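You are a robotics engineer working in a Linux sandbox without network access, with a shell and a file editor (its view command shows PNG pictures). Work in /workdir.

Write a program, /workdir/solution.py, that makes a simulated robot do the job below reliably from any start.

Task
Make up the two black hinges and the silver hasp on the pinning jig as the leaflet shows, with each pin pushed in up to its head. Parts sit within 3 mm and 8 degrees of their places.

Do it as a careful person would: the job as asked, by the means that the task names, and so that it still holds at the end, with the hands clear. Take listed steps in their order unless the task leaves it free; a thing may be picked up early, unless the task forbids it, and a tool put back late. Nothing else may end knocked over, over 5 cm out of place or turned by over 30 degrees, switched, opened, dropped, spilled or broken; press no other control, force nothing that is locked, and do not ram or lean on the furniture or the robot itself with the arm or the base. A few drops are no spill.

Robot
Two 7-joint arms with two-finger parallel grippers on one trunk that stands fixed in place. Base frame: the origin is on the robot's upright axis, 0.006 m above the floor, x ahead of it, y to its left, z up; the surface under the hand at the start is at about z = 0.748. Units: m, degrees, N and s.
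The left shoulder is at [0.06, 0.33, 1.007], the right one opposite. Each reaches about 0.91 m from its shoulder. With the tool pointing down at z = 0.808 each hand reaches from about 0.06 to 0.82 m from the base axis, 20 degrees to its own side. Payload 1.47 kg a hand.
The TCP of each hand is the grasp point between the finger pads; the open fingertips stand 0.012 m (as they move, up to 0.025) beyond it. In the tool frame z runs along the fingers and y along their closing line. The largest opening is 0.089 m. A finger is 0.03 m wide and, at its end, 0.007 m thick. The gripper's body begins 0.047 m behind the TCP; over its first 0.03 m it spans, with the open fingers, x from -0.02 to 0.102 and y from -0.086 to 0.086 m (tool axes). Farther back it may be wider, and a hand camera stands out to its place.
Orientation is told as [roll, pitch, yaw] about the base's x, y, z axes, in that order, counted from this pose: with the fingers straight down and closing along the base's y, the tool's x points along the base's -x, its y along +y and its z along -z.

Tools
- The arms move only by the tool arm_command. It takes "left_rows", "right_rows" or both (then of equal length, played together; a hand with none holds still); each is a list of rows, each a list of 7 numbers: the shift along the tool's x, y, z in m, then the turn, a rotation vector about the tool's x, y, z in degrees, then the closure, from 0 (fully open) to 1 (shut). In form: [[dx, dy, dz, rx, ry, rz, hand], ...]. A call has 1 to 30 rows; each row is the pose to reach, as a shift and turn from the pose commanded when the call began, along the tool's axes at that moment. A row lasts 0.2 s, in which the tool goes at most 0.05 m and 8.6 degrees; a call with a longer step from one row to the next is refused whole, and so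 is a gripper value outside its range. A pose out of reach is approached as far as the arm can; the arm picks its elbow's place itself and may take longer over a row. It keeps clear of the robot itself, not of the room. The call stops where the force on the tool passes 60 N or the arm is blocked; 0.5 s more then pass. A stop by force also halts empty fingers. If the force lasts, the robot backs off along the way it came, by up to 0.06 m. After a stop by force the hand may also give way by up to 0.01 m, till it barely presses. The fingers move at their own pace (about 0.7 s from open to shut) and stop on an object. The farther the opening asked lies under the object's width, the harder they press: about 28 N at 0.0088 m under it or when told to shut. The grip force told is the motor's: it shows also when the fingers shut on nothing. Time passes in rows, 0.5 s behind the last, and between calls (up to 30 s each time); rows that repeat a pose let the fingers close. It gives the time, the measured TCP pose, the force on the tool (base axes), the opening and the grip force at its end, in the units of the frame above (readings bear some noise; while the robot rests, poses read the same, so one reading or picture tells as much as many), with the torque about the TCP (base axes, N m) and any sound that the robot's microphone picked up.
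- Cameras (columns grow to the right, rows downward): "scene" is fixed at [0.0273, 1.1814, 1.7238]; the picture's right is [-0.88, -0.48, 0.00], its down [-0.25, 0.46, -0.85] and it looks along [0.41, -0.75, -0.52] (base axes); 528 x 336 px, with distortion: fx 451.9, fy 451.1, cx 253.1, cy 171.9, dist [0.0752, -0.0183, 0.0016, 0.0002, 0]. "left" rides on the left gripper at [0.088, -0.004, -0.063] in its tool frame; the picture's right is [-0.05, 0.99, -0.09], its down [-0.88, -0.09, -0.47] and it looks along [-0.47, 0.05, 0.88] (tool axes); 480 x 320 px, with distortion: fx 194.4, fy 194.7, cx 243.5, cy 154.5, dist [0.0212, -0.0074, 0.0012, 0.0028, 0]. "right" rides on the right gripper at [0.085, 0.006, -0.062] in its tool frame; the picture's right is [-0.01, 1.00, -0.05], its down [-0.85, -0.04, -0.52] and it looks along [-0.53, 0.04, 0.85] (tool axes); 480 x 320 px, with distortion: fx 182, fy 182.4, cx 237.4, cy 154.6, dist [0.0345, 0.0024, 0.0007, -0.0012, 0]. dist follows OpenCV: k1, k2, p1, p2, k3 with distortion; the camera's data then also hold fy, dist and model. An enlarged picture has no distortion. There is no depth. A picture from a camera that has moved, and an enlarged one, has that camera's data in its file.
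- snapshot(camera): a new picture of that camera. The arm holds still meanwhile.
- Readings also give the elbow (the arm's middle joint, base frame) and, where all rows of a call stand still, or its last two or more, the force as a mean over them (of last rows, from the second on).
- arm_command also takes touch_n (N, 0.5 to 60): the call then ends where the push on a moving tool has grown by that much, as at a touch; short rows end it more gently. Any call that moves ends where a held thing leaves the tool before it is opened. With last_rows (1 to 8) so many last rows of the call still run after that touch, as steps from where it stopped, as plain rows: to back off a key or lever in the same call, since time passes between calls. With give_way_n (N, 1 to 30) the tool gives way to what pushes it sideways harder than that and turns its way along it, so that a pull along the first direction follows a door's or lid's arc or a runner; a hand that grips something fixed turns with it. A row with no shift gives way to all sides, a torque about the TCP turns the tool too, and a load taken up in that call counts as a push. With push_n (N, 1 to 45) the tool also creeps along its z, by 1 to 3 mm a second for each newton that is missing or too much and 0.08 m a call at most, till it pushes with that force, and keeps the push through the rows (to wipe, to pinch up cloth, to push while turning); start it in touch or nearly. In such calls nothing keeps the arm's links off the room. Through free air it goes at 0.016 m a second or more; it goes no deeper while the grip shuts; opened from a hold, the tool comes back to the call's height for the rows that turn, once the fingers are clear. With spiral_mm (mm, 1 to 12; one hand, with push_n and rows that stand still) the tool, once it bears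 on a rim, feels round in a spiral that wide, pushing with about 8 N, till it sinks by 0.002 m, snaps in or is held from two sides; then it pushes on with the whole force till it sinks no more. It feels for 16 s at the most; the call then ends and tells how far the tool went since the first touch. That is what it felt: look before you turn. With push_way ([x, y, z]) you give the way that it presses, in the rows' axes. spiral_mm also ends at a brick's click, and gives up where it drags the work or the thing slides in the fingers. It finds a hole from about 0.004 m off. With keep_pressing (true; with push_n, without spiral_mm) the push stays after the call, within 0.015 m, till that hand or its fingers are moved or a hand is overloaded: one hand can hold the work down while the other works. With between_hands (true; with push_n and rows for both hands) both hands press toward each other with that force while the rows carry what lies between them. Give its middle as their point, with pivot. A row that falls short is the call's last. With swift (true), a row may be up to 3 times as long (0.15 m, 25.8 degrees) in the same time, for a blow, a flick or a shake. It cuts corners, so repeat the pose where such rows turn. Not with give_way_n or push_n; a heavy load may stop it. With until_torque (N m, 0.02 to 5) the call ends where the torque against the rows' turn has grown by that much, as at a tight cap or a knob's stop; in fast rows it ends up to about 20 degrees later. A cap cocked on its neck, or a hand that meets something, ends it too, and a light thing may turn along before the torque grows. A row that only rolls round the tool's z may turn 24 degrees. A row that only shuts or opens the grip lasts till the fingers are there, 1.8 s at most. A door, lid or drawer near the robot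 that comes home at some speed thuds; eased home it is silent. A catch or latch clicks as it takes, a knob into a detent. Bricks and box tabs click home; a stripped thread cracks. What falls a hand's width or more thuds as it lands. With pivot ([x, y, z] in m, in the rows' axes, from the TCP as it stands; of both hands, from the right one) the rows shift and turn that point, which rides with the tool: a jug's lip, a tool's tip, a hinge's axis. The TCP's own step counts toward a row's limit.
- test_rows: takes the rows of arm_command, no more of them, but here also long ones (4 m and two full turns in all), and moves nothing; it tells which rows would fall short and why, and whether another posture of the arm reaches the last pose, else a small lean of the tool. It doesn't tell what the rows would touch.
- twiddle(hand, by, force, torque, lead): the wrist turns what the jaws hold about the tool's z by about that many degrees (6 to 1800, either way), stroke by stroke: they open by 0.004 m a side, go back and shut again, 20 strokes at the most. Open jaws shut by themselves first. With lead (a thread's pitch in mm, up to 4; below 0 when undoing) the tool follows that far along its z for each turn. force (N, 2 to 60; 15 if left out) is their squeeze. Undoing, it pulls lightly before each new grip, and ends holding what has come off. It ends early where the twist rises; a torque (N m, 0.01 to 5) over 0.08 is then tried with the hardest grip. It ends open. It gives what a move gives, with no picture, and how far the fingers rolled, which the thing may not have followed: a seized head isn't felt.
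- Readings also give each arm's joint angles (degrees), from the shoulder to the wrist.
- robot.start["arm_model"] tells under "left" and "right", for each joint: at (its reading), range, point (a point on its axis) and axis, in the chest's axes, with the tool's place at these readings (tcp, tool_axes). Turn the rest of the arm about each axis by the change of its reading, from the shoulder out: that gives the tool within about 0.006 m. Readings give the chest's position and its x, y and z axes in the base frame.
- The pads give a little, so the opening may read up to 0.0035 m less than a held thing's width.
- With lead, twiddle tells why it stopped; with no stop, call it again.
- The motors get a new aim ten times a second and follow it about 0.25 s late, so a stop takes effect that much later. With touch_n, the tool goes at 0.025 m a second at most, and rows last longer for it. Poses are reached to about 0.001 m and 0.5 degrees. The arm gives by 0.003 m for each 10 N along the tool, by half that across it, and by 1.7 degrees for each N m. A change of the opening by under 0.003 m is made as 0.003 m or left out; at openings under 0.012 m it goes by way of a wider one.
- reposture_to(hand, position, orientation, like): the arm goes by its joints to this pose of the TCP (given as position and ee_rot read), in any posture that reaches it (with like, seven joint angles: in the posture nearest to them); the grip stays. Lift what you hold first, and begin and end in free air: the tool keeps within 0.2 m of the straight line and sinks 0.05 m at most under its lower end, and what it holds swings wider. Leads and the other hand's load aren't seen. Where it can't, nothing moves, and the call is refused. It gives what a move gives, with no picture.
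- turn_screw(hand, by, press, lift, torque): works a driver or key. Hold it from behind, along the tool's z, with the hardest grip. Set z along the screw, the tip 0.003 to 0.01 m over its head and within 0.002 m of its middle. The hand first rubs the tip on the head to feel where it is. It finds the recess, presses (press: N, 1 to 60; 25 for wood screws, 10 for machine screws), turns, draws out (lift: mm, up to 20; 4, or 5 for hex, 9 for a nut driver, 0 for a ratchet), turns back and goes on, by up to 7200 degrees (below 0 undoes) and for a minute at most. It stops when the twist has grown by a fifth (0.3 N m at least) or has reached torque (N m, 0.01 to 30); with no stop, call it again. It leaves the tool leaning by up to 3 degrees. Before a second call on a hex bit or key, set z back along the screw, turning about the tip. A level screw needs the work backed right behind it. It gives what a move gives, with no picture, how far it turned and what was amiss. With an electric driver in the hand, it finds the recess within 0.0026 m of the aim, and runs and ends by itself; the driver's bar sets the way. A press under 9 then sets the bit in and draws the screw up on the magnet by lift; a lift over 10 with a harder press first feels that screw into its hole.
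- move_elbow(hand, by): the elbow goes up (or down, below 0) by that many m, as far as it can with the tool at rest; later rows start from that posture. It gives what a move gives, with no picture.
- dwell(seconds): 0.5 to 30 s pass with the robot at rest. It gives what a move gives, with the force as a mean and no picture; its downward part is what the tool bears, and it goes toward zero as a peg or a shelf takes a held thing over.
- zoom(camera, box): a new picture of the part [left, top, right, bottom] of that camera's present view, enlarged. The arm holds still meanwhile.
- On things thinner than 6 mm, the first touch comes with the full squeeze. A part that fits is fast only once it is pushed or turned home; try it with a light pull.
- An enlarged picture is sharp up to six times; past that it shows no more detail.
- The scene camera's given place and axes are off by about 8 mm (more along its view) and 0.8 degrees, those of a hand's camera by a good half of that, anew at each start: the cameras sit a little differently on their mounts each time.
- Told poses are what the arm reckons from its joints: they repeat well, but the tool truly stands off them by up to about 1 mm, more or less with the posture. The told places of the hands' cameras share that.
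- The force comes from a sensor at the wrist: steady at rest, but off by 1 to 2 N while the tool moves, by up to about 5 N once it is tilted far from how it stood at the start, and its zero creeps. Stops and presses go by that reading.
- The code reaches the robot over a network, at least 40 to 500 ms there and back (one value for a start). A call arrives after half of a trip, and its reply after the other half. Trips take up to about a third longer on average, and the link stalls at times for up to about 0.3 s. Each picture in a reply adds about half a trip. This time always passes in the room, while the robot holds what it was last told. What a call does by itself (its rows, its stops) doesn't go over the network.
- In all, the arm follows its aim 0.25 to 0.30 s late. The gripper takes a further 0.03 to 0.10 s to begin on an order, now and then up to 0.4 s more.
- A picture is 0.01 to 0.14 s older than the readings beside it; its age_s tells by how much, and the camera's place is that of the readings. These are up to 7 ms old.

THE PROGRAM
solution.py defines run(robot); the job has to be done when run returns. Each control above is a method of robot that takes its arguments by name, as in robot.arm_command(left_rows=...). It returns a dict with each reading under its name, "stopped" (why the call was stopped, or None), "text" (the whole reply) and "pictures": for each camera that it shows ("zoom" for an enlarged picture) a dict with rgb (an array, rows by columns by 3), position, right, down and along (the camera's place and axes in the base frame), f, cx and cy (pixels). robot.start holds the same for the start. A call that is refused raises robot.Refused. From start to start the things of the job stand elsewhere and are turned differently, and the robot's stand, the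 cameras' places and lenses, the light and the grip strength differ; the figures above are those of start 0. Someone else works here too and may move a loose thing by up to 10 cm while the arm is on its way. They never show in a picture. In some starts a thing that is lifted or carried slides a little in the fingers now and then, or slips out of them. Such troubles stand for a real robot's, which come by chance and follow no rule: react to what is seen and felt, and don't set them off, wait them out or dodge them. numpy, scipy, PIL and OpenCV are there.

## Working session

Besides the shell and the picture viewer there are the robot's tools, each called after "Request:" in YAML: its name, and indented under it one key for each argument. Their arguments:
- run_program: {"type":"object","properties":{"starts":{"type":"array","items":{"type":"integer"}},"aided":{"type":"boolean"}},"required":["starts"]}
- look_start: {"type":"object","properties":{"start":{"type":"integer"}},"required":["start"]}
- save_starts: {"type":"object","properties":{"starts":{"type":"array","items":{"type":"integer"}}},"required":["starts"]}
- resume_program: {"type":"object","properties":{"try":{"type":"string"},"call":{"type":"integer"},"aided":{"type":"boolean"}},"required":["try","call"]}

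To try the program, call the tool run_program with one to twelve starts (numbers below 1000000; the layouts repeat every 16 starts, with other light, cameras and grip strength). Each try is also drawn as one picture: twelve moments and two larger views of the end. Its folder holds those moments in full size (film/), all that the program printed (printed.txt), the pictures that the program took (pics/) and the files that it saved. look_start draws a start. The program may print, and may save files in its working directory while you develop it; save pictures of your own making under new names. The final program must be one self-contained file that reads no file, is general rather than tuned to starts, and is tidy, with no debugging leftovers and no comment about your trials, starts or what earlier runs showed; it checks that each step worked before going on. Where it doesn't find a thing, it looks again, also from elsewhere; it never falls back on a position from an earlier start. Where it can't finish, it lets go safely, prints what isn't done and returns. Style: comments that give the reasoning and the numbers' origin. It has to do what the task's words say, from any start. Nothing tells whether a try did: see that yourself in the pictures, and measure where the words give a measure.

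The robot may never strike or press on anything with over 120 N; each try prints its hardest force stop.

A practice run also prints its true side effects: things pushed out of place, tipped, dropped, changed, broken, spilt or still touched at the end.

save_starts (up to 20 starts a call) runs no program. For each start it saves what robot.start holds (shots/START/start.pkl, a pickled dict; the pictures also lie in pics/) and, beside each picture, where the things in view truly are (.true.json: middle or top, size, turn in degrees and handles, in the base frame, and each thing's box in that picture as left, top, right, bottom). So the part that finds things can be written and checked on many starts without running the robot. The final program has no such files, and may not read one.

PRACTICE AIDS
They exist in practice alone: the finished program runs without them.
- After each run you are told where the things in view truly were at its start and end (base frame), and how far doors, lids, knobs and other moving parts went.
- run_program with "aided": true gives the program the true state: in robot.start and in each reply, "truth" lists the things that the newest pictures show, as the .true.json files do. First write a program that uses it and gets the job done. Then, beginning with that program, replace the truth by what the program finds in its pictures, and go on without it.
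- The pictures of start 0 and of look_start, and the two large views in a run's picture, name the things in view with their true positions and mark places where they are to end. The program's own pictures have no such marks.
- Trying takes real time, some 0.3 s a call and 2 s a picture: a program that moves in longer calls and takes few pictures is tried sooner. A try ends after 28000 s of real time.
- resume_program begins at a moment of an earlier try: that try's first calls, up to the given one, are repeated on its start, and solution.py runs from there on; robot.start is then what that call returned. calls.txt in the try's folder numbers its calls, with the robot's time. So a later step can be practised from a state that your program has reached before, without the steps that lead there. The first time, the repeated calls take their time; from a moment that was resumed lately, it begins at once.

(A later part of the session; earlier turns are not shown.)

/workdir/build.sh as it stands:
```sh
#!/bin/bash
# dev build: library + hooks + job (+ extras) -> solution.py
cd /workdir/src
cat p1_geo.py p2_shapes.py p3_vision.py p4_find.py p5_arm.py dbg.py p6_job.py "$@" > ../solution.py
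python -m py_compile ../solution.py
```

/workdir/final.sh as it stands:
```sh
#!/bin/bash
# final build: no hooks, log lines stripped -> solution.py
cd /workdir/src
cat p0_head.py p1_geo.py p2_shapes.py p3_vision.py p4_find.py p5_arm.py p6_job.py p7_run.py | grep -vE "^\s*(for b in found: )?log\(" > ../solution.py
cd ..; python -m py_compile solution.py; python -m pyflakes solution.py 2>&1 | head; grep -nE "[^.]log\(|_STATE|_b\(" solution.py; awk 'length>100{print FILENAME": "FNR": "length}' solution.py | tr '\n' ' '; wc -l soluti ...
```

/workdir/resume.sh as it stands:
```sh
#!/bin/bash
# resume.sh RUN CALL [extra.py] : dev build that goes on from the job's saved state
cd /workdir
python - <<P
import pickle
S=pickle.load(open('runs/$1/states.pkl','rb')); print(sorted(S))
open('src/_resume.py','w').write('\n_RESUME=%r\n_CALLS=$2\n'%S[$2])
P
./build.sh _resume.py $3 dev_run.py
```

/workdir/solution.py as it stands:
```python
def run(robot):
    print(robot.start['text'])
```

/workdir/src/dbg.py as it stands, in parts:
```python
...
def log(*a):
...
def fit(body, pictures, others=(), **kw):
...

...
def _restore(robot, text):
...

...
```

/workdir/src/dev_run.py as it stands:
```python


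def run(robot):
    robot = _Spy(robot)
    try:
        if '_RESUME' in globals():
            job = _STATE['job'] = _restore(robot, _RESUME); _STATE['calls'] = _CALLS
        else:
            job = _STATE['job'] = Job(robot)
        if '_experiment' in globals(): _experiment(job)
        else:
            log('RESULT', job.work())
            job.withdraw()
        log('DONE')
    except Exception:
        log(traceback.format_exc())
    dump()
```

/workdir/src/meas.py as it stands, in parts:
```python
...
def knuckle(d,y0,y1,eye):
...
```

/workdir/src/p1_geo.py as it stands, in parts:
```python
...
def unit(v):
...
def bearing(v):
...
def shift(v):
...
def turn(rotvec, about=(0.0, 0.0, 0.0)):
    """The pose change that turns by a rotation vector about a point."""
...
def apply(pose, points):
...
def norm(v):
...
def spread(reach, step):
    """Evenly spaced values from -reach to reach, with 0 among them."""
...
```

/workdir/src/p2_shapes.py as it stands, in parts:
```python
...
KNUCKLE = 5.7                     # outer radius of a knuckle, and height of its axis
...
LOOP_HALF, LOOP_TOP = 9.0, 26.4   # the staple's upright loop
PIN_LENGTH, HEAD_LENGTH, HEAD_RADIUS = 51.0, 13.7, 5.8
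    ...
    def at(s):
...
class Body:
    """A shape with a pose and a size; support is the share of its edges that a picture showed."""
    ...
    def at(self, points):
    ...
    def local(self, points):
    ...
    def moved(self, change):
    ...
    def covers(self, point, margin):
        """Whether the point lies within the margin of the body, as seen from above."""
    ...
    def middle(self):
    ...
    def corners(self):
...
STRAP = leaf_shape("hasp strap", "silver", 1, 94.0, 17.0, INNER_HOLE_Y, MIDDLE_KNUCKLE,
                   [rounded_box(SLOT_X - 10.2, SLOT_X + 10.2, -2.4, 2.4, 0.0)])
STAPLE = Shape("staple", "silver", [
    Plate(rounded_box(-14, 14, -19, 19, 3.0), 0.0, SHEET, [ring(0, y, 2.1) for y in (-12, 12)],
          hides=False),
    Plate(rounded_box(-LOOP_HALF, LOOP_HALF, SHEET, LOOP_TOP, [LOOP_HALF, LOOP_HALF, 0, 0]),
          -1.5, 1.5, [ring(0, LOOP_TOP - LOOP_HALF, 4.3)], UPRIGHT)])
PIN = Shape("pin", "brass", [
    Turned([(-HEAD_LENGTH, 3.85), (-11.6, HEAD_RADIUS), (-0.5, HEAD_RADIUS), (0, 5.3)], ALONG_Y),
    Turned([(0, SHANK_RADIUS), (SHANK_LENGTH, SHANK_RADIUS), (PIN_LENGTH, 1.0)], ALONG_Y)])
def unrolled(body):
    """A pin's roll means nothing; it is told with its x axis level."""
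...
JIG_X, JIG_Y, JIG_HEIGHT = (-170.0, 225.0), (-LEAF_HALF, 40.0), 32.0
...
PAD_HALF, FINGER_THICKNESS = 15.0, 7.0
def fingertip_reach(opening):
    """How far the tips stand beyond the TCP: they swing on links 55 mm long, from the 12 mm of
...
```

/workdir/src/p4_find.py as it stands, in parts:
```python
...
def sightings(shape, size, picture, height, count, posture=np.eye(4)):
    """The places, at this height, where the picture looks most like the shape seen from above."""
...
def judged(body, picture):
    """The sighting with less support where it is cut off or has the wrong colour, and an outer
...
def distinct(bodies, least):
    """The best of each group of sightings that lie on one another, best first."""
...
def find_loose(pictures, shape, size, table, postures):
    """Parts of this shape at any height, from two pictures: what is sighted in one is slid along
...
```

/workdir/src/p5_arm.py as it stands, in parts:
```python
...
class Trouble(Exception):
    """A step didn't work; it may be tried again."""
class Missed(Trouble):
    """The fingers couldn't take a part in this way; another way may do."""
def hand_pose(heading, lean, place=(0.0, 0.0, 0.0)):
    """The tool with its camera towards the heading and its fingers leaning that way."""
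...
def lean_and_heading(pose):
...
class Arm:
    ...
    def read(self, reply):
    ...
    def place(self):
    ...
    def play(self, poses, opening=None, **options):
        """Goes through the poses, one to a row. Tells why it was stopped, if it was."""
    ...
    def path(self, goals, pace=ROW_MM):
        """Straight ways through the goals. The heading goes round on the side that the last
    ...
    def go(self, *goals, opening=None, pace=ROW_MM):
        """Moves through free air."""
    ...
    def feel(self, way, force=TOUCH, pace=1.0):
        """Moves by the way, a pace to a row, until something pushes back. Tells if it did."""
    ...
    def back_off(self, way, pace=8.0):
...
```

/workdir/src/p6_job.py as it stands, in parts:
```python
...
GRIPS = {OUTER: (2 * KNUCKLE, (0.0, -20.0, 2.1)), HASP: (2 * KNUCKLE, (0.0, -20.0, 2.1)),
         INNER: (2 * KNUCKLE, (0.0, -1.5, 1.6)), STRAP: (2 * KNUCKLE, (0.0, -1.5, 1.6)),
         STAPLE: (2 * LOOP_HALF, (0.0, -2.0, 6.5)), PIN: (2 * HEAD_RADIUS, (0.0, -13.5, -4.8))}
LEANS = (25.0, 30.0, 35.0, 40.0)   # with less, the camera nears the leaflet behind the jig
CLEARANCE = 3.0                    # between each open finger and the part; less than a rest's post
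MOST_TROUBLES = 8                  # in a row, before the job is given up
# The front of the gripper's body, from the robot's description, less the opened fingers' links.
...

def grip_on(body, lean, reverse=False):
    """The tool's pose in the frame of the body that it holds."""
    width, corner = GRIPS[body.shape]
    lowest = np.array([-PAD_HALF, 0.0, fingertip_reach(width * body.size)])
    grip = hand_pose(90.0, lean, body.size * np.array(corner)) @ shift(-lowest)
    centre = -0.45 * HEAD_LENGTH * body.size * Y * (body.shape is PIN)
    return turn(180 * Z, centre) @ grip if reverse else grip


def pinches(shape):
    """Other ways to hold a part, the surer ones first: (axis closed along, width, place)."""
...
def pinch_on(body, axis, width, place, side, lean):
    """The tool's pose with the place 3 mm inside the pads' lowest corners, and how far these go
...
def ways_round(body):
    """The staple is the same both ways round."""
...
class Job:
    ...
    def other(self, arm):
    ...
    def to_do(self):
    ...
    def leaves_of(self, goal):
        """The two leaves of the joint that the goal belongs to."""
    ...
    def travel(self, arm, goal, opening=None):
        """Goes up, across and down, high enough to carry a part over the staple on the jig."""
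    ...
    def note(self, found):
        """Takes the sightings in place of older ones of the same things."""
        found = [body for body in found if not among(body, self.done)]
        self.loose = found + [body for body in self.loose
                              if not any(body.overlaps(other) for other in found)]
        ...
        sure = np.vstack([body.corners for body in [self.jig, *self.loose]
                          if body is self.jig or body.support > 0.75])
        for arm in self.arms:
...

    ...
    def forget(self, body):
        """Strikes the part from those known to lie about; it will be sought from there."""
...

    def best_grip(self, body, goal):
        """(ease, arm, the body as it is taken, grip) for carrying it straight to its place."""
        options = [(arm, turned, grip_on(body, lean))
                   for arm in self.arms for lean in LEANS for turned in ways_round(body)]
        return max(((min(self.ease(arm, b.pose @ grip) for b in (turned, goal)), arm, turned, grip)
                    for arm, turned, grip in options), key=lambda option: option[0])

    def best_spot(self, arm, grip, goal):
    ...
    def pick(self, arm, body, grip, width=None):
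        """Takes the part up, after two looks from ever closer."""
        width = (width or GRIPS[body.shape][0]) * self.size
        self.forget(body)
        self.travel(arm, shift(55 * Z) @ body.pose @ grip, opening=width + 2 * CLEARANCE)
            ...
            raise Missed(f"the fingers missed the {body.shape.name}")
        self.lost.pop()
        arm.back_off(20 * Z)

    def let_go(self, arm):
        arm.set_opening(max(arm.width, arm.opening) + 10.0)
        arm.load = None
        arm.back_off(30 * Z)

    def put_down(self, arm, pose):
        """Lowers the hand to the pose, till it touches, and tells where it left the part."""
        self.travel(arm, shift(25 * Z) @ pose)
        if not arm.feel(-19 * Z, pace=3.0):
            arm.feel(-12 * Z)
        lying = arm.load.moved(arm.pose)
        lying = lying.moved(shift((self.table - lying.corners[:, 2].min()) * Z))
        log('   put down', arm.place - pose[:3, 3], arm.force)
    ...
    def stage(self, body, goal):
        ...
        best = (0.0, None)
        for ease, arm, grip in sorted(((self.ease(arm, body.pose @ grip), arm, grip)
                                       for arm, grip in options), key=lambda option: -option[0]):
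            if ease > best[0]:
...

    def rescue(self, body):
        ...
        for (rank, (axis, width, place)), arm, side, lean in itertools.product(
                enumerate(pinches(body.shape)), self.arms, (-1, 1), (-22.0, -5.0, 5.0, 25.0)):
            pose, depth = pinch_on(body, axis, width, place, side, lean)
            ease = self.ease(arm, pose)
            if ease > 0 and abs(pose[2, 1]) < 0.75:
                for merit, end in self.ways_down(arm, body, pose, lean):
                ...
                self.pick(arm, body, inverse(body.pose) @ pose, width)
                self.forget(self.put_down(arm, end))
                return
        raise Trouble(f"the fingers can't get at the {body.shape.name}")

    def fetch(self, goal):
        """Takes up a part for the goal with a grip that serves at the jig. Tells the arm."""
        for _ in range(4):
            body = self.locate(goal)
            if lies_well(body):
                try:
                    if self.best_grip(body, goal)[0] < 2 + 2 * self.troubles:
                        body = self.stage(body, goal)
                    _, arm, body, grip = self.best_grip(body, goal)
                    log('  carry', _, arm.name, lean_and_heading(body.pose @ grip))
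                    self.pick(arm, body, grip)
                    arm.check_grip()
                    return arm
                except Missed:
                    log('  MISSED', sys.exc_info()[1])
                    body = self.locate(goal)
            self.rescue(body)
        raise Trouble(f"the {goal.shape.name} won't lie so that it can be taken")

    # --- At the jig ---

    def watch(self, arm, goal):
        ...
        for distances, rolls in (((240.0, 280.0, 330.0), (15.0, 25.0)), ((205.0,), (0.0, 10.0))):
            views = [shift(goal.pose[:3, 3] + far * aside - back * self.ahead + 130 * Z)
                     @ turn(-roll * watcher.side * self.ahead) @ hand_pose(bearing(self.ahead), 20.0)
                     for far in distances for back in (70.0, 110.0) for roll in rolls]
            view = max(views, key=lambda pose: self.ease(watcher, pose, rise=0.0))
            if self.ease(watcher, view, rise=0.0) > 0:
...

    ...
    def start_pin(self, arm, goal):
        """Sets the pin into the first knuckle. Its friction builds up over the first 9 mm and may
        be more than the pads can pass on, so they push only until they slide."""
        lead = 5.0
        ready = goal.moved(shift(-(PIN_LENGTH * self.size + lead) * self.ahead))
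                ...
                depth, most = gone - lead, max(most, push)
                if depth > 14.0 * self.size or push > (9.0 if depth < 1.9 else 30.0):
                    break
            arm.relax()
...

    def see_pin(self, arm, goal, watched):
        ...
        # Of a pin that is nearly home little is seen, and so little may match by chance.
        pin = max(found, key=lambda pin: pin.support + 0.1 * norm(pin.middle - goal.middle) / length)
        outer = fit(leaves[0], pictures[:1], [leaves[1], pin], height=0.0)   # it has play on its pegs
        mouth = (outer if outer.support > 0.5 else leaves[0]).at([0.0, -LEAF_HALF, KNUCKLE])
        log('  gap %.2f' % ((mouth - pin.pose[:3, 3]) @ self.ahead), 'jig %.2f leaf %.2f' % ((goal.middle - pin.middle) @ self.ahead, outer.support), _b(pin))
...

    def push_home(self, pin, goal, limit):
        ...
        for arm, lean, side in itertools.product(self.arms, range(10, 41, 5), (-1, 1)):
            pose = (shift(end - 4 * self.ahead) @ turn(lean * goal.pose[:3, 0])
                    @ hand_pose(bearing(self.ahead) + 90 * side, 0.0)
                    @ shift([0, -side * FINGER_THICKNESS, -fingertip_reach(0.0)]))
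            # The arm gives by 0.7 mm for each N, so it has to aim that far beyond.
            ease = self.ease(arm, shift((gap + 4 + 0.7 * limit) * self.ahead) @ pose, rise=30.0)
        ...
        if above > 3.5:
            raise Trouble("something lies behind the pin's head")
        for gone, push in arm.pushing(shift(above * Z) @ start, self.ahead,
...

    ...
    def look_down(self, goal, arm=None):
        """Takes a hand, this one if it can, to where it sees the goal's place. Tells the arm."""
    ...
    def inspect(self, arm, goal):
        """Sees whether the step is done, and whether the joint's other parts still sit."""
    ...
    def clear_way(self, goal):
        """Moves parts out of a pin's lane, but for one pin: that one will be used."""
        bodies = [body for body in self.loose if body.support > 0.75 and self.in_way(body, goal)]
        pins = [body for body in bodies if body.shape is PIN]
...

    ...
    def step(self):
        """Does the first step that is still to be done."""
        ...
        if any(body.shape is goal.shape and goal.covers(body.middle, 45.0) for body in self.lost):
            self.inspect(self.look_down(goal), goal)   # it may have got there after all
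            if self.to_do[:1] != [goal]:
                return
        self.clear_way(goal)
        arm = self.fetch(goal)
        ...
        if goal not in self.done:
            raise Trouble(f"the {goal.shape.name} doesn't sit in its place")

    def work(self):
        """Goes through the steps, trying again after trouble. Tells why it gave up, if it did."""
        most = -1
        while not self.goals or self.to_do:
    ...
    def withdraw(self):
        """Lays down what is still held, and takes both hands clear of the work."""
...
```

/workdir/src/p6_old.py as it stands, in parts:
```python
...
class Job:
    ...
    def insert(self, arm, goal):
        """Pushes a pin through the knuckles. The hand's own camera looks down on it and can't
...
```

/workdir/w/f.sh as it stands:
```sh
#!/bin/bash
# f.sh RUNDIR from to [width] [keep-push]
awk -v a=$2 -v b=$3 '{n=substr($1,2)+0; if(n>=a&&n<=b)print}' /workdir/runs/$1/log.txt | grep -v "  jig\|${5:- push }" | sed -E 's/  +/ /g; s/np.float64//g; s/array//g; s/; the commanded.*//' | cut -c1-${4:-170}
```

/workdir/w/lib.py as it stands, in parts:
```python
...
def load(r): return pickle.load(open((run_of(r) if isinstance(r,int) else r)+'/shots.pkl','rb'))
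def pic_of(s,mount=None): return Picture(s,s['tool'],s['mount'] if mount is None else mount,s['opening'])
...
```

```bash
cd /workdir && cat w/ed.py; w/f.sh 030_start52 74 235 190 | grep -v " at \|look \|SLID" | head -60
```

```text
class Ed:
    def __init__(s,p): s.p='/workdir/src/'+p; s.s=open(s.p).read()
    def __call__(s,a,b):
        assert s.s.count(a)==1,(s.s.count(a),a)
        s.s=s.s.replace(a,b); open(s.p,'w').write(s.s)
[74 146s] DROPPED staple [ 730.2 -148.3 829.2] h 73
[74 146s] TROUBLE dropped on purpose
[74 146s] STEP 0 staple None
[84 163s] found staple [ 710.1 -102.5 741.4] yaw 34.8 tilt 0.0 sup 0.83 | err [-0.9 0.5 -2.6] yaw 35.0 tilt 0
[84 163s] part staple [ 710.1 -102.5 741.4] yaw 34.8 tilt 0.0 sup 0.83 | err [-0.9 0.5 -2.6] yaw 35.0 tilt 0
[84 163s] carry 17.364061987991445 right (([-20.52, -14.28, 0. ]), (-55.1592552477596))
[96 187s] TOUCHED
[104 200s] found
[104 200s] found
[108 212s] found staple [ 709.6 -102.5 743.1] yaw -145.2 tilt 0.0 sup 0.91 | err [-1.4 0.5 -0.9] yaw 35.0 tilt 0
[108 212s] part staple [ 709.6 -102.5 743.1] yaw -145.2 tilt 0.0 sup 0.91 | err [-1.4 0.5 -0.9] yaw 35.0 tilt 0
[108 212s] RESCUE right 38.0 [-21.02 -0. 7.32] (([ 14.28, -20.52, 0. ]), (34.84060549667592)) (([ 17.18, -18.16, 0. ]), (43.42296791543658)) 1.249884397895983e-14 1.2341172295770673e-14
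[118 230s] TOUCHED
[118 230s] RESCUE right 38.0 [-3.02 -0. 7.32] (([ 14.28, -20.52, 0. ]), (34.84060549667592)) (([ 17.18, -18.16, 0. ]), (43.42296791543658)) 1.249884397895983e-14 1.2341172295770673e-14
[126 242s] TOUCHED
[126 242s] RESCUE left 28.0 [-0. 0.81 7.76] (([-20.52, -14.28, 0. ]), (-55.15939450332409)) (([-17.02, -18.31, 0. ]), (-42.9189000255124)) 1.249884397895983e-14 1.2146769004053478e-14
[138 262s] TOUCHED
[138 262s] RESCUE right 28.0 [-0. 22.81 7.76] (([-20.52, -14.28, 0. ]), (-55.15939450332409)) (([ 16.35, -18.92, 0. ]), (40.83008287581947)) 1.249884397895983e-14 1.2090598182620211e-14
[150 282s] TOUCHED
[150 282s] RESCUE right 38.0 [22.77 -0. 1.55] (([-2.86, 4.1 , 0. ]), (34.84060549667593)) (([-3.27, 3.78, 0. ]), (40.83008287581946)) 1.249884397895983e-14 1.211252640495329e-14
[159 299s] grip miss [-0.4 -0.45 0.03] [-0.1 -0.4 0.2]
[160 300s] gripped 2.9 32.83565045898496 [-0.1 -0.1 4.2] 24.8
[162 305s] RESCUE right 38.0 [ 4.77 -0. 1.55] (([-2.86, 4.1 , 0. ]), (34.84060549667593)) (([-3.27, 3.78, 0. ]), (40.83008287581946)) 1.249884397895983e-14 1.211252640495329e-14
[171 316s] TOUCHED
[171 316s] RESCUE right 28.0 [ -0. -24.73 2.03] (([ 4.1 , 2.86, -0. ]), (124.84060549667592)) (([ 3.27, -3.78, 0. ]), (40.83008287581946)) 1.249884397895983e-14 1.2151831185232674e-14
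[184 339s] grip miss [0.35 0.34 0.48] [-0.1 0.1 2.3]
[185 340s] gripped 0.0 24.194689811883656 [-0.9 0.1 4.6] 22.6
[187 345s] RESCUE right 28.0 [ 0. -2.73 2.03] (([ 4.1 , 2.86, -0. ]), (124.84060549667592)) (([ 3.27, -3.78, 0. ]), (40.83008287581946)) 1.249884397895983e-14 1.2151831185232674e-14
[197 360s] grip miss [-0. -0.08 0.36] [-0.9 1.3 2.5]
[198 362s] gripped 15.6 24.194689811883656 [0.6 0.4 4.8] 28.2
[200 366s] STEP 0 staple None
[208 381s] found staple [ 700.3 -113.3 739.1] yaw -144.1 tilt 0.0 sup 0.85 | err [-0.7 -0.3 -4.9] yaw 36.0 tilt 0
[208 381s] part staple [ 700.3 -113.3 739.1] yaw -144.1 tilt 0.0 sup 0.85 | err [-0.7 -0.3 -4.9] yaw 36.0 tilt 0
[208 381s] carry 12.496930381944841 right (([-28.34, -20.54, 0. ]), (-54.064503696621834))
[221 406s] grip miss [ 0.01 -0.18 -0.65] [-0.2 0.1 0.8]
[222 408s] gripped 15.6 15.55372916478235 [-0.4 0.2 0.8] 27.9
[227 416s] held staple [ 759.1 -259.2 784.5] yaw -88.0 tilt 0.1 sup 0.88 | err [0.1 0.8 0.5] yaw 92.0 tilt 0 slid [ 0.39 -0.04 0.08] [ 0. -0. -0.15] 15.6
[229 418s] held staple [ 759.4 -259.3 776.3] yaw -88.0 tilt 0.1 sup 0.89 | err [-0.6 0.7 0.3] yaw 92.0 tilt 0 slid [-0. 0.01 0.07] [-0. 0. 0.02] 15.6
[231 423s] seat [-0.11 0.85 0. ] [0. 0.1 0.7]
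[235 428s] placed staple [ 759.5 -258.7 769. ] yaw -87.9 tilt 0.0 sup 0.96 | err [-0.5 0.3 -0. ] yaw 92.0 tilt 0 [-0.27 0.52 0.13] [ 0. -0. -0.04]
[235 428s] STEP 1 outer hinge leaf None
```

```bash
cd /workdir && python w/v.py /workdir/runs/030_start52 c76-110 4 0.8
```

```text
(no output)
```

View /workdir/w/a.png

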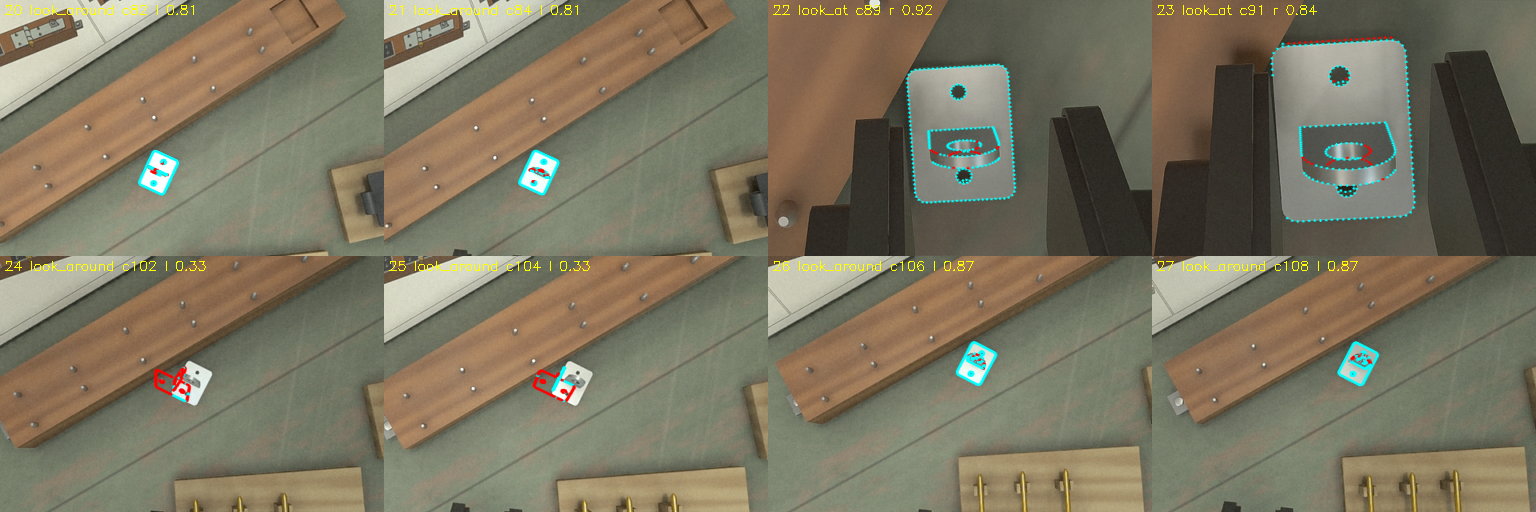

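```bash
cd /workdir && cat w/lib.py | head -60; cat w/t25.py | head -40
```

```text
import os,pickle,glob,sys,time
os.environ['OMP_NUM_THREADS']='1'; os.environ['OPENBLAS_NUM_THREADS']='1'
for _f in ('p1_geo','p2_shapes','p3_vision','p4_find','p5_arm'):
    if os.path.exists(f'/workdir/src/{_f}.py'): exec(compile(open(f'/workdir/src/{_f}.py').read(),f'/workdir/src/{_f}.py','exec'))
cv2.setNumThreads(1)
np.set_printoptions(suppress=True,linewidth=200,precision=2)
SIZES=[1.098,1.0745,1.029,0.941,0.862,1.046,0.903,1.033,0.996,1.101,0.998,1.051,0.862,0.983,0.948,1.014]
TABLES=[748,823,827,678,733,733,723,743,823,737,844,840,649,721,705,704]
NAMES={'outer hinge leaf':OUTER,'inner hinge leaf':INNER,'outer hasp leaf':HASP,'slotted hasp strap':STRAP,'trunk staple':STAPLE,'long hinge pin':PIN}
def run_of(n): return sorted(glob.glob(f'/workdir/runs/00[678]_start{n}'))[-1]
def load(r): return pickle.load(open((run_of(r) if isinstance(r,int) else r)+'/shots.pkl','rb'))
def pic_of(s,mount=None): return Picture(s,s['tool'],s['mount'] if mount is None else mount,s['opening'])
def true_body(t,size):
    sh=NAMES[t['name']]; b=Body(sh,turn(t['yaw']*Z),size)
    return b.moved(shift(1000*np.array(t['centre'])-b.middle))
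def draw(pic,bodies,scale=2,others=(),text=None,gamma=0.7):
    im=cv2.resize((255*(pic.rgb/255)**gamma).astype(np.uint8),None,fx=scale,fy=scale,interpolation=cv2.INTER_CUBIC)
    for k,b in enumerate(bodies):
        _,px,_=visible_edges(b,pic,others)
        for p in px: cv2.circle(im,tuple(np.round(((p+0.5)*scale-0.5)*16).astype(int)),12,[(255,0,0),(0,255,255),(255,255,0),(255,0,255)][k%4],-1,cv2.LINE_AA,4)
    if text: cv2.putText(im,text,(4,16),0,0.5,(255,255,0))
    return im
def mont(ims,cols,out='/workdir/w/a.png'):
    h=max(i.shape[0] for i in ims); w=max(i.shape[1] for i in ims)
    M=np.zeros((h*((len(ims)+cols-1)//cols),w*cols,3),np.uint8)
    for k,i in enumerate(ims): M[k//cols*h:k//cols*h+i.shape[0],k%cols*w:k%cols*w+i.shape[1]]=i
    cv2.imwrite(out,M[...,::-1])
def crop(pic,bodies,size=400,margin=1.15,others=(),text=None,gamma=0.8,wide=1.0):
    px=pic.project(bodies[0].corners); c=(px.min(0)+px.max(0))/2; k=size/(np.ptp(px,axis=0)/[wide,1]).max()/margin
    A=np.array([[k,0,size*wide/2-c[0]*k],[0,k,size/2-c[1]*k]])
    im=cv2.warpAffine((255*(pic.rgb/255)**gamma).astype(np.uint8),A,(int(size*wide),size),flags=cv2.INTER_CUBIC)
    for j,b in enumerate(bodies):
        _,px,nr=visible_edges(b,pic,others)
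        if not len(px): continue
        m,w=nearest_edges(pic,b.shape.colour,px,nr,1.5)
        for p,g in zip(px,(np.abs(m)<0.9)&(w>0.3)): cv2.circle(im,tuple(np.round((A@[*p,1])*16).astype(int)),14,[(0,255,255),(255,255,0),(255,0,255)][j%3] if g else (255,0,0),-1,cv2.LINE_AA,4)
    if text: cv2.putText(im,text,(4,16),0,0.5,(255,255,0))
    return im
import re
exec(re.search(r'STEPS = .*?\n\n',open('/workdir/src/p6_job.py').read(),re.S)[0])
SH={s.name:s for s in NAMES.values()}
def composite(k): return Shape('jig','wood',JIG.pieces+[Shifted(q,pl,sh.colour=='black') for sh,pl in STEPS[:k] for q in sh.pieces[:1 if sh is PIN else 9]])
# layouts in the jig's frame, with the pins' corridors
from lib import *
L=pickle.load(open('layouts.pkl','rb')); J=pickle.load(open('jigs.pkl','rb')); ims=[]
for n in range(16):
    if n+16 not in J: continue
    jig=Body(JIG,J[n+16][0],J[n+16][1]); s=jig.size; im=np.full((190,400,3),255,np.uint8); k=0.4
    px=lambda P: np.int32(np.round((apply(inverse(jig.pose),P)[:,:2]*[k,-k]+[200,30])))
    cv2.fillConvexPoly(im,cv2.convexHull(px(jig.corners)),(200,150,120))
    for t in L[n]:
        if t['name'] not in NAMES and t['name']!='leaflet':
            h=500*np.array(t['size']); P=apply(shift(1000*np.array(t['centre']))@turn(t['yaw']*Z),[[a*h[0],b*h[1],0] for a,b in((1,1),(1,-1),(-1,-1),(-1,1))])
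            cv2.polylines(im,[px(P)],True,(160,120,60) if 'board' in t['name'] else (0,160,0))
    for t in L[n]:
        if t['name'] in NAMES:
            b=true_body(t,s); cv2.fillConvexPoly(im,cv2.convexHull(px(b.corners)),{'black':(0,0,0),'silver':(120,140,255),'brass':(220,180,0)}[b.shape.colour])
    for x in (-115,0,115): cv2.polylines(im,[px(jig.at([[x-17,-25,0],[x+17,-25,0],[x+17,-105,0],[x-17,-105,0]]))],True,(255,0,0))
    cv2.putText(im,str(n),(4,14),0,0.5,(0,0,0)); im[-1]=im[:,-1]=0; ims.append(im)
mont(ims,4)
```

```bash
cd /workdir/w && cat > t26.py <<'P'
from lib import *
S={s['call']:s for s in load('/workdir/runs/030_start52') if s['tag']=='look_around'}
for a,b in ((82,84),(102,104),(106,108)):
    pics=[pic_of(S[a]),pic_of(S[b])]
    t=[t for t in S[b]['truth'] if t['name']=='trunk staple'][0]
    print(t['centre'], [p.eye for p in pics])
    for bd in find_loose(pics,STAPLE,0.864,732.6-15,[np.eye(4)]): print('  ',bd.middle,bd.support,bd.tilt, bd.corners[:,2].min()-732.6)
    for p in pics:
        print('   single',[ (x.middle.round(0),round(x.support,2)) for x in sightings(STAPLE,0.864,p,732.6,3)])
P
python t26.py
```

```text
[0.711, -0.103, 0.744] [array([ 676.01, -125.96, 1002.65]), array([ 716.56,  -69.19, 1002.55])]
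   [ 710.05 -102.46  741.43] 0.836864406779661 8.835113161010597e-14 -2.574499405956999
   single [(array([ 710., -103.,  746.]), np.float64(0.89)), (array([866., -88., 744.]), np.float64(0.26)), (array([870., -64., 743.]), np.float64(0.36))]
   single [(array([ 710., -102.,  744.]), np.float64(0.79)), (array([861., -93., 745.]), np.float64(0.38)), (array([864., -74., 746.]), np.float64(0.44))]
[0.711, -0.103, 0.744] [array([657.22, -82.66, 994.94]), array([696.78, -22.56, 995.55])]
   [ 711.46 -103.86  734.47] 0.8004291845493562 3.249455886270375e-14 -9.53946546824875
   single [(array([ 710., -103.,  743.]), np.float64(0.83)), (array([ 717., -114.,  745.]), np.float64(0.31)), (array([ 568., -178.,  743.]), np.float64(0.26))]
   single [(array([ 711., -101.,  744.]), np.float64(0.87)), (array([ 568., -178.,  744.]), np.float64(0.24)), (array([ 720., -113.,  745.]), np.float64(0.23))]
[0.711, -0.103, 0.744] [array([ 646.81,  -60.61, 1002.34]), array([ 684.77,   -1.71, 1001.94])]
   [ 709.64 -102.54  743.06] 0.911062906724512 5.5794470703039e-15 -0.9438393799248388
   single [(array([ 709., -102.,  744.]), np.float64(0.91)), (array([ 568., -177.,  745.]), np.float64(0.25)), (array([812., -63., 743.]), np.float64(0.17))]
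   single [(array([ 710., -102.,  744.]), np.float64(0.92)), (array([ 718., -114.,  745.]), np.float64(0.23)), (array([ 567., -180.,  743.]), np.float64(0.25))]
```

```bash
cd /workdir && cp -r src /workdir/w/src_before_ctx && python - <<'P'
import sys; sys.path.insert(0,'w'); from ed import Ed
e=Ed('p4_find.py')
e('''                found.append(judged(unrolled(free if free.support > level.support + 0.06
                                             else level), first))
    return distinct([body for body in found if body.corners[:, 2].min() > table - 8], 0.65)
''','''                body = unrolled(free if free.support > level.support + 0.06 else level)
                # The two views tell its height to about a centimetre, so it may seem sunk.
                sunk, back = table - body.corners[:, 2].min(), first.eye - body.middle
                if sunk < 16:
                    found.append(judged(body.moved(shift(max(sunk, 0) * back / back[2])), first))
    return distinct(found, 0.65)
''')
e=Ed('p2_shapes.py')
e('''        self.middle = (self.hull.min(0) + self.hull.max(0)) / 2

''','''        self.middle = (self.hull.min(0) + self.hull.max(0)) / 2
        # Each piece's lowest and highest corner, widened by what a part's place is unsure.
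        self.boxes = np.array([[p.hull.min(0) - 0.7, p.hull.max(0) + 0.7] for p in pieces])

    @functools.cached_property
    def filling(self):
        """Points that fill the boxes, closer together than a peg or a pin's shank is thick."""
        return np.vstack([list(itertools.product(*[(a + b) / 2 + spread((b - a) / 2, 5.0)
                                                   for a, b in box.T])) for box in self.boxes])

''')
e('''    @property
    def middle(self):
        return self.at(self.shape.middle)
''','''    def is_under(self, other):
        """Whether the body would meet the other as it rises. Lying on it doesn't count."""
        starts = other.local(self.at(self.shape.filling) + 4.5 * Z)
        rises = (other.shape.boxes[:, :, None] - starts) / (other.pose[2, :3] + 1e-9)
        enter, leave = rises.min(1).max(2), rises.max(1).min(2)
        return bool((np.maximum(enter, 0) < leave).any())

    @property
    def middle(self):
        return self.at(self.shape.middle)
''')
e('''def finger_shape(opening):''','''@functools.cache
def finger_shape(opening):''')
e=Ed('p1_geo.py')
e('import contextlib\n','import contextlib\nimport functools\n')
e=Ed('p5_arm.py')
e('abs(self.joints[4]) > 90','abs(self.joints[4]) > 70')
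e('''        pose = hand_pose(heading, lean)
        return shift(point - apply(pose @ self.mount, distance * unit(np.array([0, -0.2, 1])))) @ pose
''','''        pose, sight = hand_pose(heading, lean), unit(np.array([0, -0.2, 1]))
        return shift(point - apply(pose @ self.mount, distance * sight)) @ pose
''')
e=Ed('p6_job.py')
e('''def pinches(shape):
    """Other ways to hold a part, the surer ones first: (axis closed along, width, place)."""
    extent, plate = np.ptp(shape.hull, axis=0), shape.pieces[0].hull
''','''def pinches(body):
    """Other ways to hold a part, the surer ones first: (axis closed along, width, place)."""
    shape = body.shape
    extent, plate = np.ptp(shape.hull, axis=0), shape.pieces[0].hull
''')
e('''    return across + along * (shape is not STRAP)   # that is longer than the hand opens
''','''    if shape is STAPLE:
        raised = [(1, 3.0, 20.0 * Z), (0, 2 * LOOP_HALF, 17.0 * Z)]
    else:   # towards either end of the knuckles, as deep as the usual grip goes
        end = max(piece.hull[:, 1].max() for piece in shape.pieces[1:]) - 7.0
        raised = [(0, 2 * KNUCKLE, [0.0, y, 9.0]) for y in (-end, end) if body.tilt < 10]
    return raised + across + along * (shape is not STRAP)   # that is longer than the hand opens
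''')
e('''    below it: down to the part's lowest point, but 7 mm are enough."""''','''    below it: down on what the part lies on, but 7 mm are enough."""''')
e('''np.clip(point[2] - body.corners[:, 2].min(), 1.5, 7.0)''','''min(point[2] - body.corners[:, 2].min() + 1.0, 7.0 * body.size)''')
e('''def lies_well(body):''','''def fingertip_at(point, way, lean, side):
    """The shut hand, leaning along the way, with the tip of its rear finger at the point."""
    return (shift(point) @ turn(lean * np.cross(way, Z)) @ hand_pose(bearing(way) + 90 * side, 0.0)
            @ shift([0, -side * FINGER_THICKNESS, -fingertip_reach(0.0)]))


def lies_well(body):''')
P
python - <<'P'
import sys; sys.path.insert(0,'/workdir/w')
from lib import *
for side in (-1,1):
    way=X; lean=20
    p=(shift([0,0,0]) @ turn(lean * np.cross(way, Z)) @ hand_pose(bearing(way) + 90 * side, 0.0) @ shift([0, -side * FINGER_THICKNESS, -fingertip_reach(0.0)]))
    print(side, p[:3,2], [apply(p,[0,y,fingertip_reach(0)]) for y in (-7,7)])
P
```

```text
-1 [ 0.34 -0.   -0.94] [array([0., 0., 0.]), array([-13.16,  -0.  ,  -4.79])]
1 [ 0.34 -0.   -0.94] [array([-13.16,   0.  ,  -4.79]), array([0., 0., 0.])]
```

```bash
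cd /workdir && python - <<'P'
import sys; sys.path.insert(0,'w'); from ed import Ed
e=Ed('p6_job.py')
e('the tip of its rear finger','the tip of its front finger')
e('''    def best_grip(self, body, goal):
        """(ease, arm, the body as it is taken, grip) for carrying it straight to its place."""
        options = [(arm, turned, grip_on(body, lean))
                   for arm in self.arms for lean in LEANS for turned in ways_round(body)]
        return max(((min(self.ease(arm, b.pose @ grip) for b in (turned, goal)), arm, turned, grip)
                    for arm, turned, grip in options), key=lambda option: option[0])
''','''    def access(self, arm, body, pose, width=None):
        """The ease of taking the part at this pose. It is below 0 if the fingers would meet the
        jig or another part on their way down, or catch under one on their way up."""
        ease = self.ease(arm, pose)
        fingers = Body(finger_shape(held_width(body, width) + 2 * CLEARANCE), pose)
        others = [other for other in self.loose
                  if other.support > SURE and norm(other.middle - body.middle) > 1]
        hemmed = ease > 0 and any(other.covers(body.middle, 90.0) and fingers.is_under(other)
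                                  for other in (self.jig, *self.done, *others))
        return -1.0 if hemmed else ease

    def best_grip(self, body, goal):
        """(ease, arm, the body as it is taken, grip) for carrying it straight to its place."""
        options = []
        for arm, lean, turned in itertools.product(self.arms, LEANS, ways_round(body)):
            grip = grip_on(body, lean)
            eases = self.access(arm, body, turned.pose @ grip), self.ease(arm, goal.pose @ grip)
            options.append((min(eases), arm, turned, grip))
        return max(options, key=lambda option: option[0])
''')
e('''def grip_on(body, lean, reverse=False):''','''def held_width(body, width=None):
    """The part's width between the pads: that of its usual grip, unless another is given."""
    return body.size * (GRIPS[body.shape][0] if width is None else width)


def grip_on(body, lean, reverse=False):''')
e('''    width, corner = GRIPS[body.shape]
    lowest = np.array([-PAD_HALF, 0.0, fingertip_reach(width * body.size)])
    grip = hand_pose(90.0, lean, body.size * np.array(corner)) @ shift(-lowest)
''','''    lowest = np.array([-PAD_HALF, 0.0, fingertip_reach(held_width(body))])
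    grip = hand_pose(90.0, lean, body.size * np.array(GRIPS[body.shape][1])) @ shift(-lowest)
''')
e('''MOST_TROUBLES = 8 ''','''SURE = 0.75                        # the support above which a sighting is hardly ever false
MOST_TROUBLES = 8 ''')
e('if body is self.jig or body.support > 0.75])','if body is self.jig or body.support > SURE])')
e('if body.support > 0.75 and self.in_way','if body.support > SURE and self.in_way')
e('''        width = (width or GRIPS[body.shape][0]) * self.size
''','''        width = held_width(body, width)
''')
e('''        self.lost.pop()
        arm.back_off(20 * Z)
''','''        self.lost.pop()
        if not self.jig.covers(body.middle, 0.0) and any(map(body.is_under, self.done)):
            self.draw_out(arm, body)
        arm.back_off(20 * Z)

    def draw_out(self, arm, body):
        """Draws a part out from under a pin's head, or a pin out of a knuckle, so that no joint
        is lifted with it. A pin that hangs by its tip is first raised level."""
        log('  DRAWOUT')
        if body.shape is PIN and body.pose[2, 1] > 0:
            raised = turn(-body.tilt * body.pose[:3, 0], body.at(PIN_LENGTH * Y))
            arm.go(raised @ arm.aim, pace=4.0)
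        depth = self.jig.local(body.corners)[:, 1].max() - JIG_Y[0] + HEAD_LENGTH
        arm.back_off(-depth * self.size * self.ahead, pace=4.0)
''')
e('''        for ease, arm, grip in sorted(((self.ease(arm, body.pose @ grip), arm, grip)
''','''        for ease, arm, grip in sorted(((self.access(arm, body, body.pose @ grip), arm, grip)
''')
e('''                enumerate(pinches(body.shape)), self.arms, (-1, 1), (-22.0, -5.0, 5.0, 25.0)):
            pose, depth = pinch_on(body, axis, width, place, side, lean)
            ease = self.ease(arm, pose)
''','''                enumerate(pinches(body)), self.arms, (-1, 1), (-22.0, -5.0, 5.0, 25.0)):
            pose, depth = pinch_on(body, axis, width, place, side, lean)
            ease = self.access(arm, body, pose, width)
''')
e('''                self.forget(self.put_down(arm, end))
                return
        raise Trouble(f"the fingers can't get at the {body.shape.name}")
''','''                self.forget(self.put_down(arm, end))
                return
        self.drag(body)

    def drag(self, body):
        """Slides a part that no pinch gets at towards the robot, under the shut fingers' tips."""
        plans = []
        for arm, lean, side, aside, beyond in itertools.product(
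                self.arms, (5.0, 15.0, 25.0, 35.0), (-1, 1), (0, -12, 12), (10, 3, -4)):
            point = body.middle + self.jig.pose[:3, :3] @ [aside, beyond, 0]
            pose = fingertip_at(point, self.ahead, lean, side)
            ease = self.access(arm, body, pose, 0.0)
            if ease > 0:
                plans.append((ease + 2 * beyond - 2 * abs(aside) - lean, arm, pose))
        if not plans:
            raise Trouble(f"the fingers can't get at the {body.shape.name}")
        _, arm, pose = max(plans, key=lambda plan: plan[0])
        log('  DRAG', arm.name, lean_and_heading(pose), self.jig.local(apply(pose, [0, 0, 24])), self.jig.local(body.middle))
        self.forget(body)
        self.travel(arm, shift(35 * Z) @ pose, opening=0.0)
        if arm.feel(-48 * Z, pace=2.0):
            arm.play([shift(-Z) @ arm.aim] * 2)   # presses with 3 N
            arm.feel(-25 * self.ahead, force=8.0, pace=3.0)
        arm.back_off(30 * Z)
''')
e('''        """Sets the pin into the first knuckle. Its friction builds up over the first 9 mm and may
        be more than the pads can pass on, so they push only until they slide."""''',
'''        """Sets the pin into the first knuckle. Its friction builds up over the first 9 mm and may
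        be more than the pads can pass on, so they push only until they slide. One that goes
        easily would slide out again, so it goes on as far as the pads stay clear of the jig."""''')
e('''                if depth > 14.0 * self.size or push > (9.0 if depth < 1.9 else 30.0):
''','''                enough = self.size * (14.0 if most > 4.0 else 27.0)
                if depth > enough or push > (9.0 if depth < 1.9 else 30.0):
''')
e('''            pose = (shift(end - 4 * self.ahead) @ turn(lean * goal.pose[:3, 0])
                    @ hand_pose(bearing(self.ahead) + 90 * side, 0.0)
                    @ shift([0, -side * FINGER_THICKNESS, -fingertip_reach(0.0)]))
''','''            pose = fingertip_at(end - 4 * self.ahead, self.ahead, lean, side)
''')
e('''            raise Trouble("something lies behind the pin's head")''','''            raise Missed("something lies behind the pin's head")''')
e('''            self.inspect(self.look_down(goal), goal)   # it may have got there after all
            if self.to_do[:1] != [goal]:
                return
''','''            with contextlib.suppress(Missed):   # a pin that can't be pushed is taken out again
                self.inspect(self.look_down(goal), goal)
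            if self.to_do[:1] != [goal]:        # it has got there after all
                return
        pins = [part for part in self.done if part.shape is PIN]
        if any(goal in self.leaves_of(pin) for pin in pins):
            raise Trouble("a pinned joint has left its place")
''')
e('''            raise Trouble(f"the {goal.shape.name} doesn't sit in its place")
''','''            raise Trouble(f"the {goal.shape.name} doesn't sit in its place")
        if not self.to_do:   # a last look at the earlier joints, which may have been disturbed
            for pin in pins[::-1]:
                self.inspect(self.look_down(pin), pin)
''')
e('''            views = [shift(goal.pose[:3, 3] + far * aside - back * self.ahead + 130 * Z)
                     @ turn(-roll * watcher.side * self.ahead) @ hand_pose(bearing(self.ahead), 20.0)
''','''            views = [shift(goal.pose[:3, 3] + far * aside - back * self.ahead + 130 * Z)
                     @ turn(-roll * watcher.side * self.ahead)
                     @ hand_pose(bearing(self.ahead), 20.0)
''')
e('''        pin = max(found, key=lambda pin: pin.support + 0.1 * norm(pin.middle - goal.middle) / length)
        outer = fit(leaves[0], pictures[:1], [leaves[1], pin], height=0.0)   # it has play on its pegs
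''','''        pin = max(found, key=lambda p: p.support + 0.1 * norm(p.middle - goal.middle) / length)
        outer = fit(leaves[0], pictures[:1], [leaves[1], pin], height=0.0)   # its pegs leave play
''')
P
./final.sh; ./build.sh dev_run.py
cat > w/t27.py <<'P'
# offline: does access() reject any usual grip at the saved job states?
import sys,glob,os
os.chdir('/tmp')
exec(open('/workdir/solution.py').read())
class R: pass
for d in sorted(glob.glob('/workdir/runs/02[5679]_*')):
    S=pickle.load(open(d+'/states.pkl','rb')); job=_restore(R(),S[min(S)]); out=[]; t=time.time()
    for b in job.loose:
        if b.support<0.75: continue
        for arm,lean,tb in itertools.product(job.arms,LEANS,ways_round(b)):
            p=tb.pose@grip_on(b,lean)
            if job.ease(arm,p)>0 and job.access(arm,b,p)<0: out.append((b.shape.name,arm.name,lean))
    print(d[-11:],len(job.loose),out,'%.1f'%(time.time()-t))
P
python w/t27.py
```

```text
python3.13: No module named pyflakes
1972 solution.py
025_start28 12 [] 0.2
026_start32 11 [] 0.2
026_start33 13 [] 0.2
026_start34 13 [] 0.2
026_start35 13 [] 0.1
026_start36 16 [] 0.2
026_start37 13 [] 0.2
027_start38 15 [] 0.1
027_start39 12 [] 0.1
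027_start40 13 [] 0.2
027_start41 11 [] 0.2
027_start42 12 [] 0.1
027_start43 13 [] 0.1
027_start45 11 [] 0.2
027_start46 12 [] 0.1
027_start47 14 [] 0.2
029_start48 11 [] 0.1
029_start54 14 [] 0.1
```

```bash
cd /workdir && cat > src/x3.py <<'P'

def _experiment(job):
    n = len(job.done); job.troubles = 0
    while len(job.done) <= n and job.troubles < 6:
        try: job.step()
        except (Trouble, job.robot.Refused) as t: log('TROUBLE', t); job.troubles += 1
    log('RESULT', len(job.done) - n); job.withdraw()
P
./resume.sh 030_start63 887 x3.py
```

```text
[49, 73, 109, 135, 171, 197, 253, 279, 387, 415, 450, 471, 532, 554, 668, 694, 746, 767, 806, 832, 887, 899, 911, 922, 936, 948]
```

Request:
resume_program:
  try: "030_start63"
  call: 887
  aided: true

```text
start 63: the program ran to its end; ended at 1619 s after 203 calls; force stops 0; side effects: none; picture: runs/033_start63/film.png
truly, at the start (base frame, m): outer hinge leaf middle [0.48, -0.16, 0.731], turned 76.0 degrees; inner hinge leaf middle [0.582, 0.182, 0.73], turned 92.0 degrees; long hinge pin middle [0.615, 0.046, 0.728], turned -99.0 degrees; outer hinge leaf middle [0.5, -0.079, 0.731], turned 76.0 degrees; inner hinge leaf middle [0.58, 0.262, 0.73], turned 92.0 degrees; long hinge pin middle [0.609, 0.009, 0.728], turned -99.0 degrees; outer hasp leaf middle [0.455, -0.25, 0.731], turned -26.0 degrees; slotted hasp strap middle [0.576, 0.369, 0.73], turned 92.0 degrees; long hinge pin middle [0.603, -0.027, 0.728], turned -99.0 degrees; trunk staple middle [0.65, -0.233, 0.717], turned 177.0 degrees; outer leaf board middle [0.479, -0.162, 0.715], turned 76.0 degrees; pin board middle [0.606, -0.018, 0.716], turned -99.0 degrees; inner leaf board middle [0.579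, 0.285, 0.714], turned 92.0 degrees
truly, at the end (base frame, m): outer hinge leaf middle [0.714, 0.102, 0.742], turned -93.0 degrees; inner hinge leaf middle [0.72, 0.181, 0.742], turned -96.0 degrees; long hinge pin middle [0.706, 0.084, 0.742], turned 86.0 degrees; outer hinge leaf middle [0.724, 0.218, 0.742], turned -93.0 degrees; inner hinge leaf middle [0.71, 0.065, 0.742], turned -96.0 degrees; long hinge pin middle [0.696, -0.032, 0.742], turned 87.0 degrees; outer hasp leaf middle [0.704, -0.015, 0.742], turned -93.0 degrees; slotted hasp strap middle [0.698, -0.077, 0.742], turned -96.0 degrees; long hinge pin middle [0.716, 0.2, 0.742], turned 86.0 degrees; trunk staple middle [0.696, -0.104, 0.746], turned -95.0 degrees; inner leaf board middle [0.579, 0.285, 0.714], turned 92.0 degrees; outer leaf board middle [0.479, -0.162, 0.715], turned 76.0 degrees; pin board middle [0.603, -0.018, 0.716], turned -98.0 degrees; large thumb nut middle [0.545, 0.642, 0.72], turned -110.0 degrees; leaflet middle [0.866, -0.012, 0.828], turned -91.0 degrees
```

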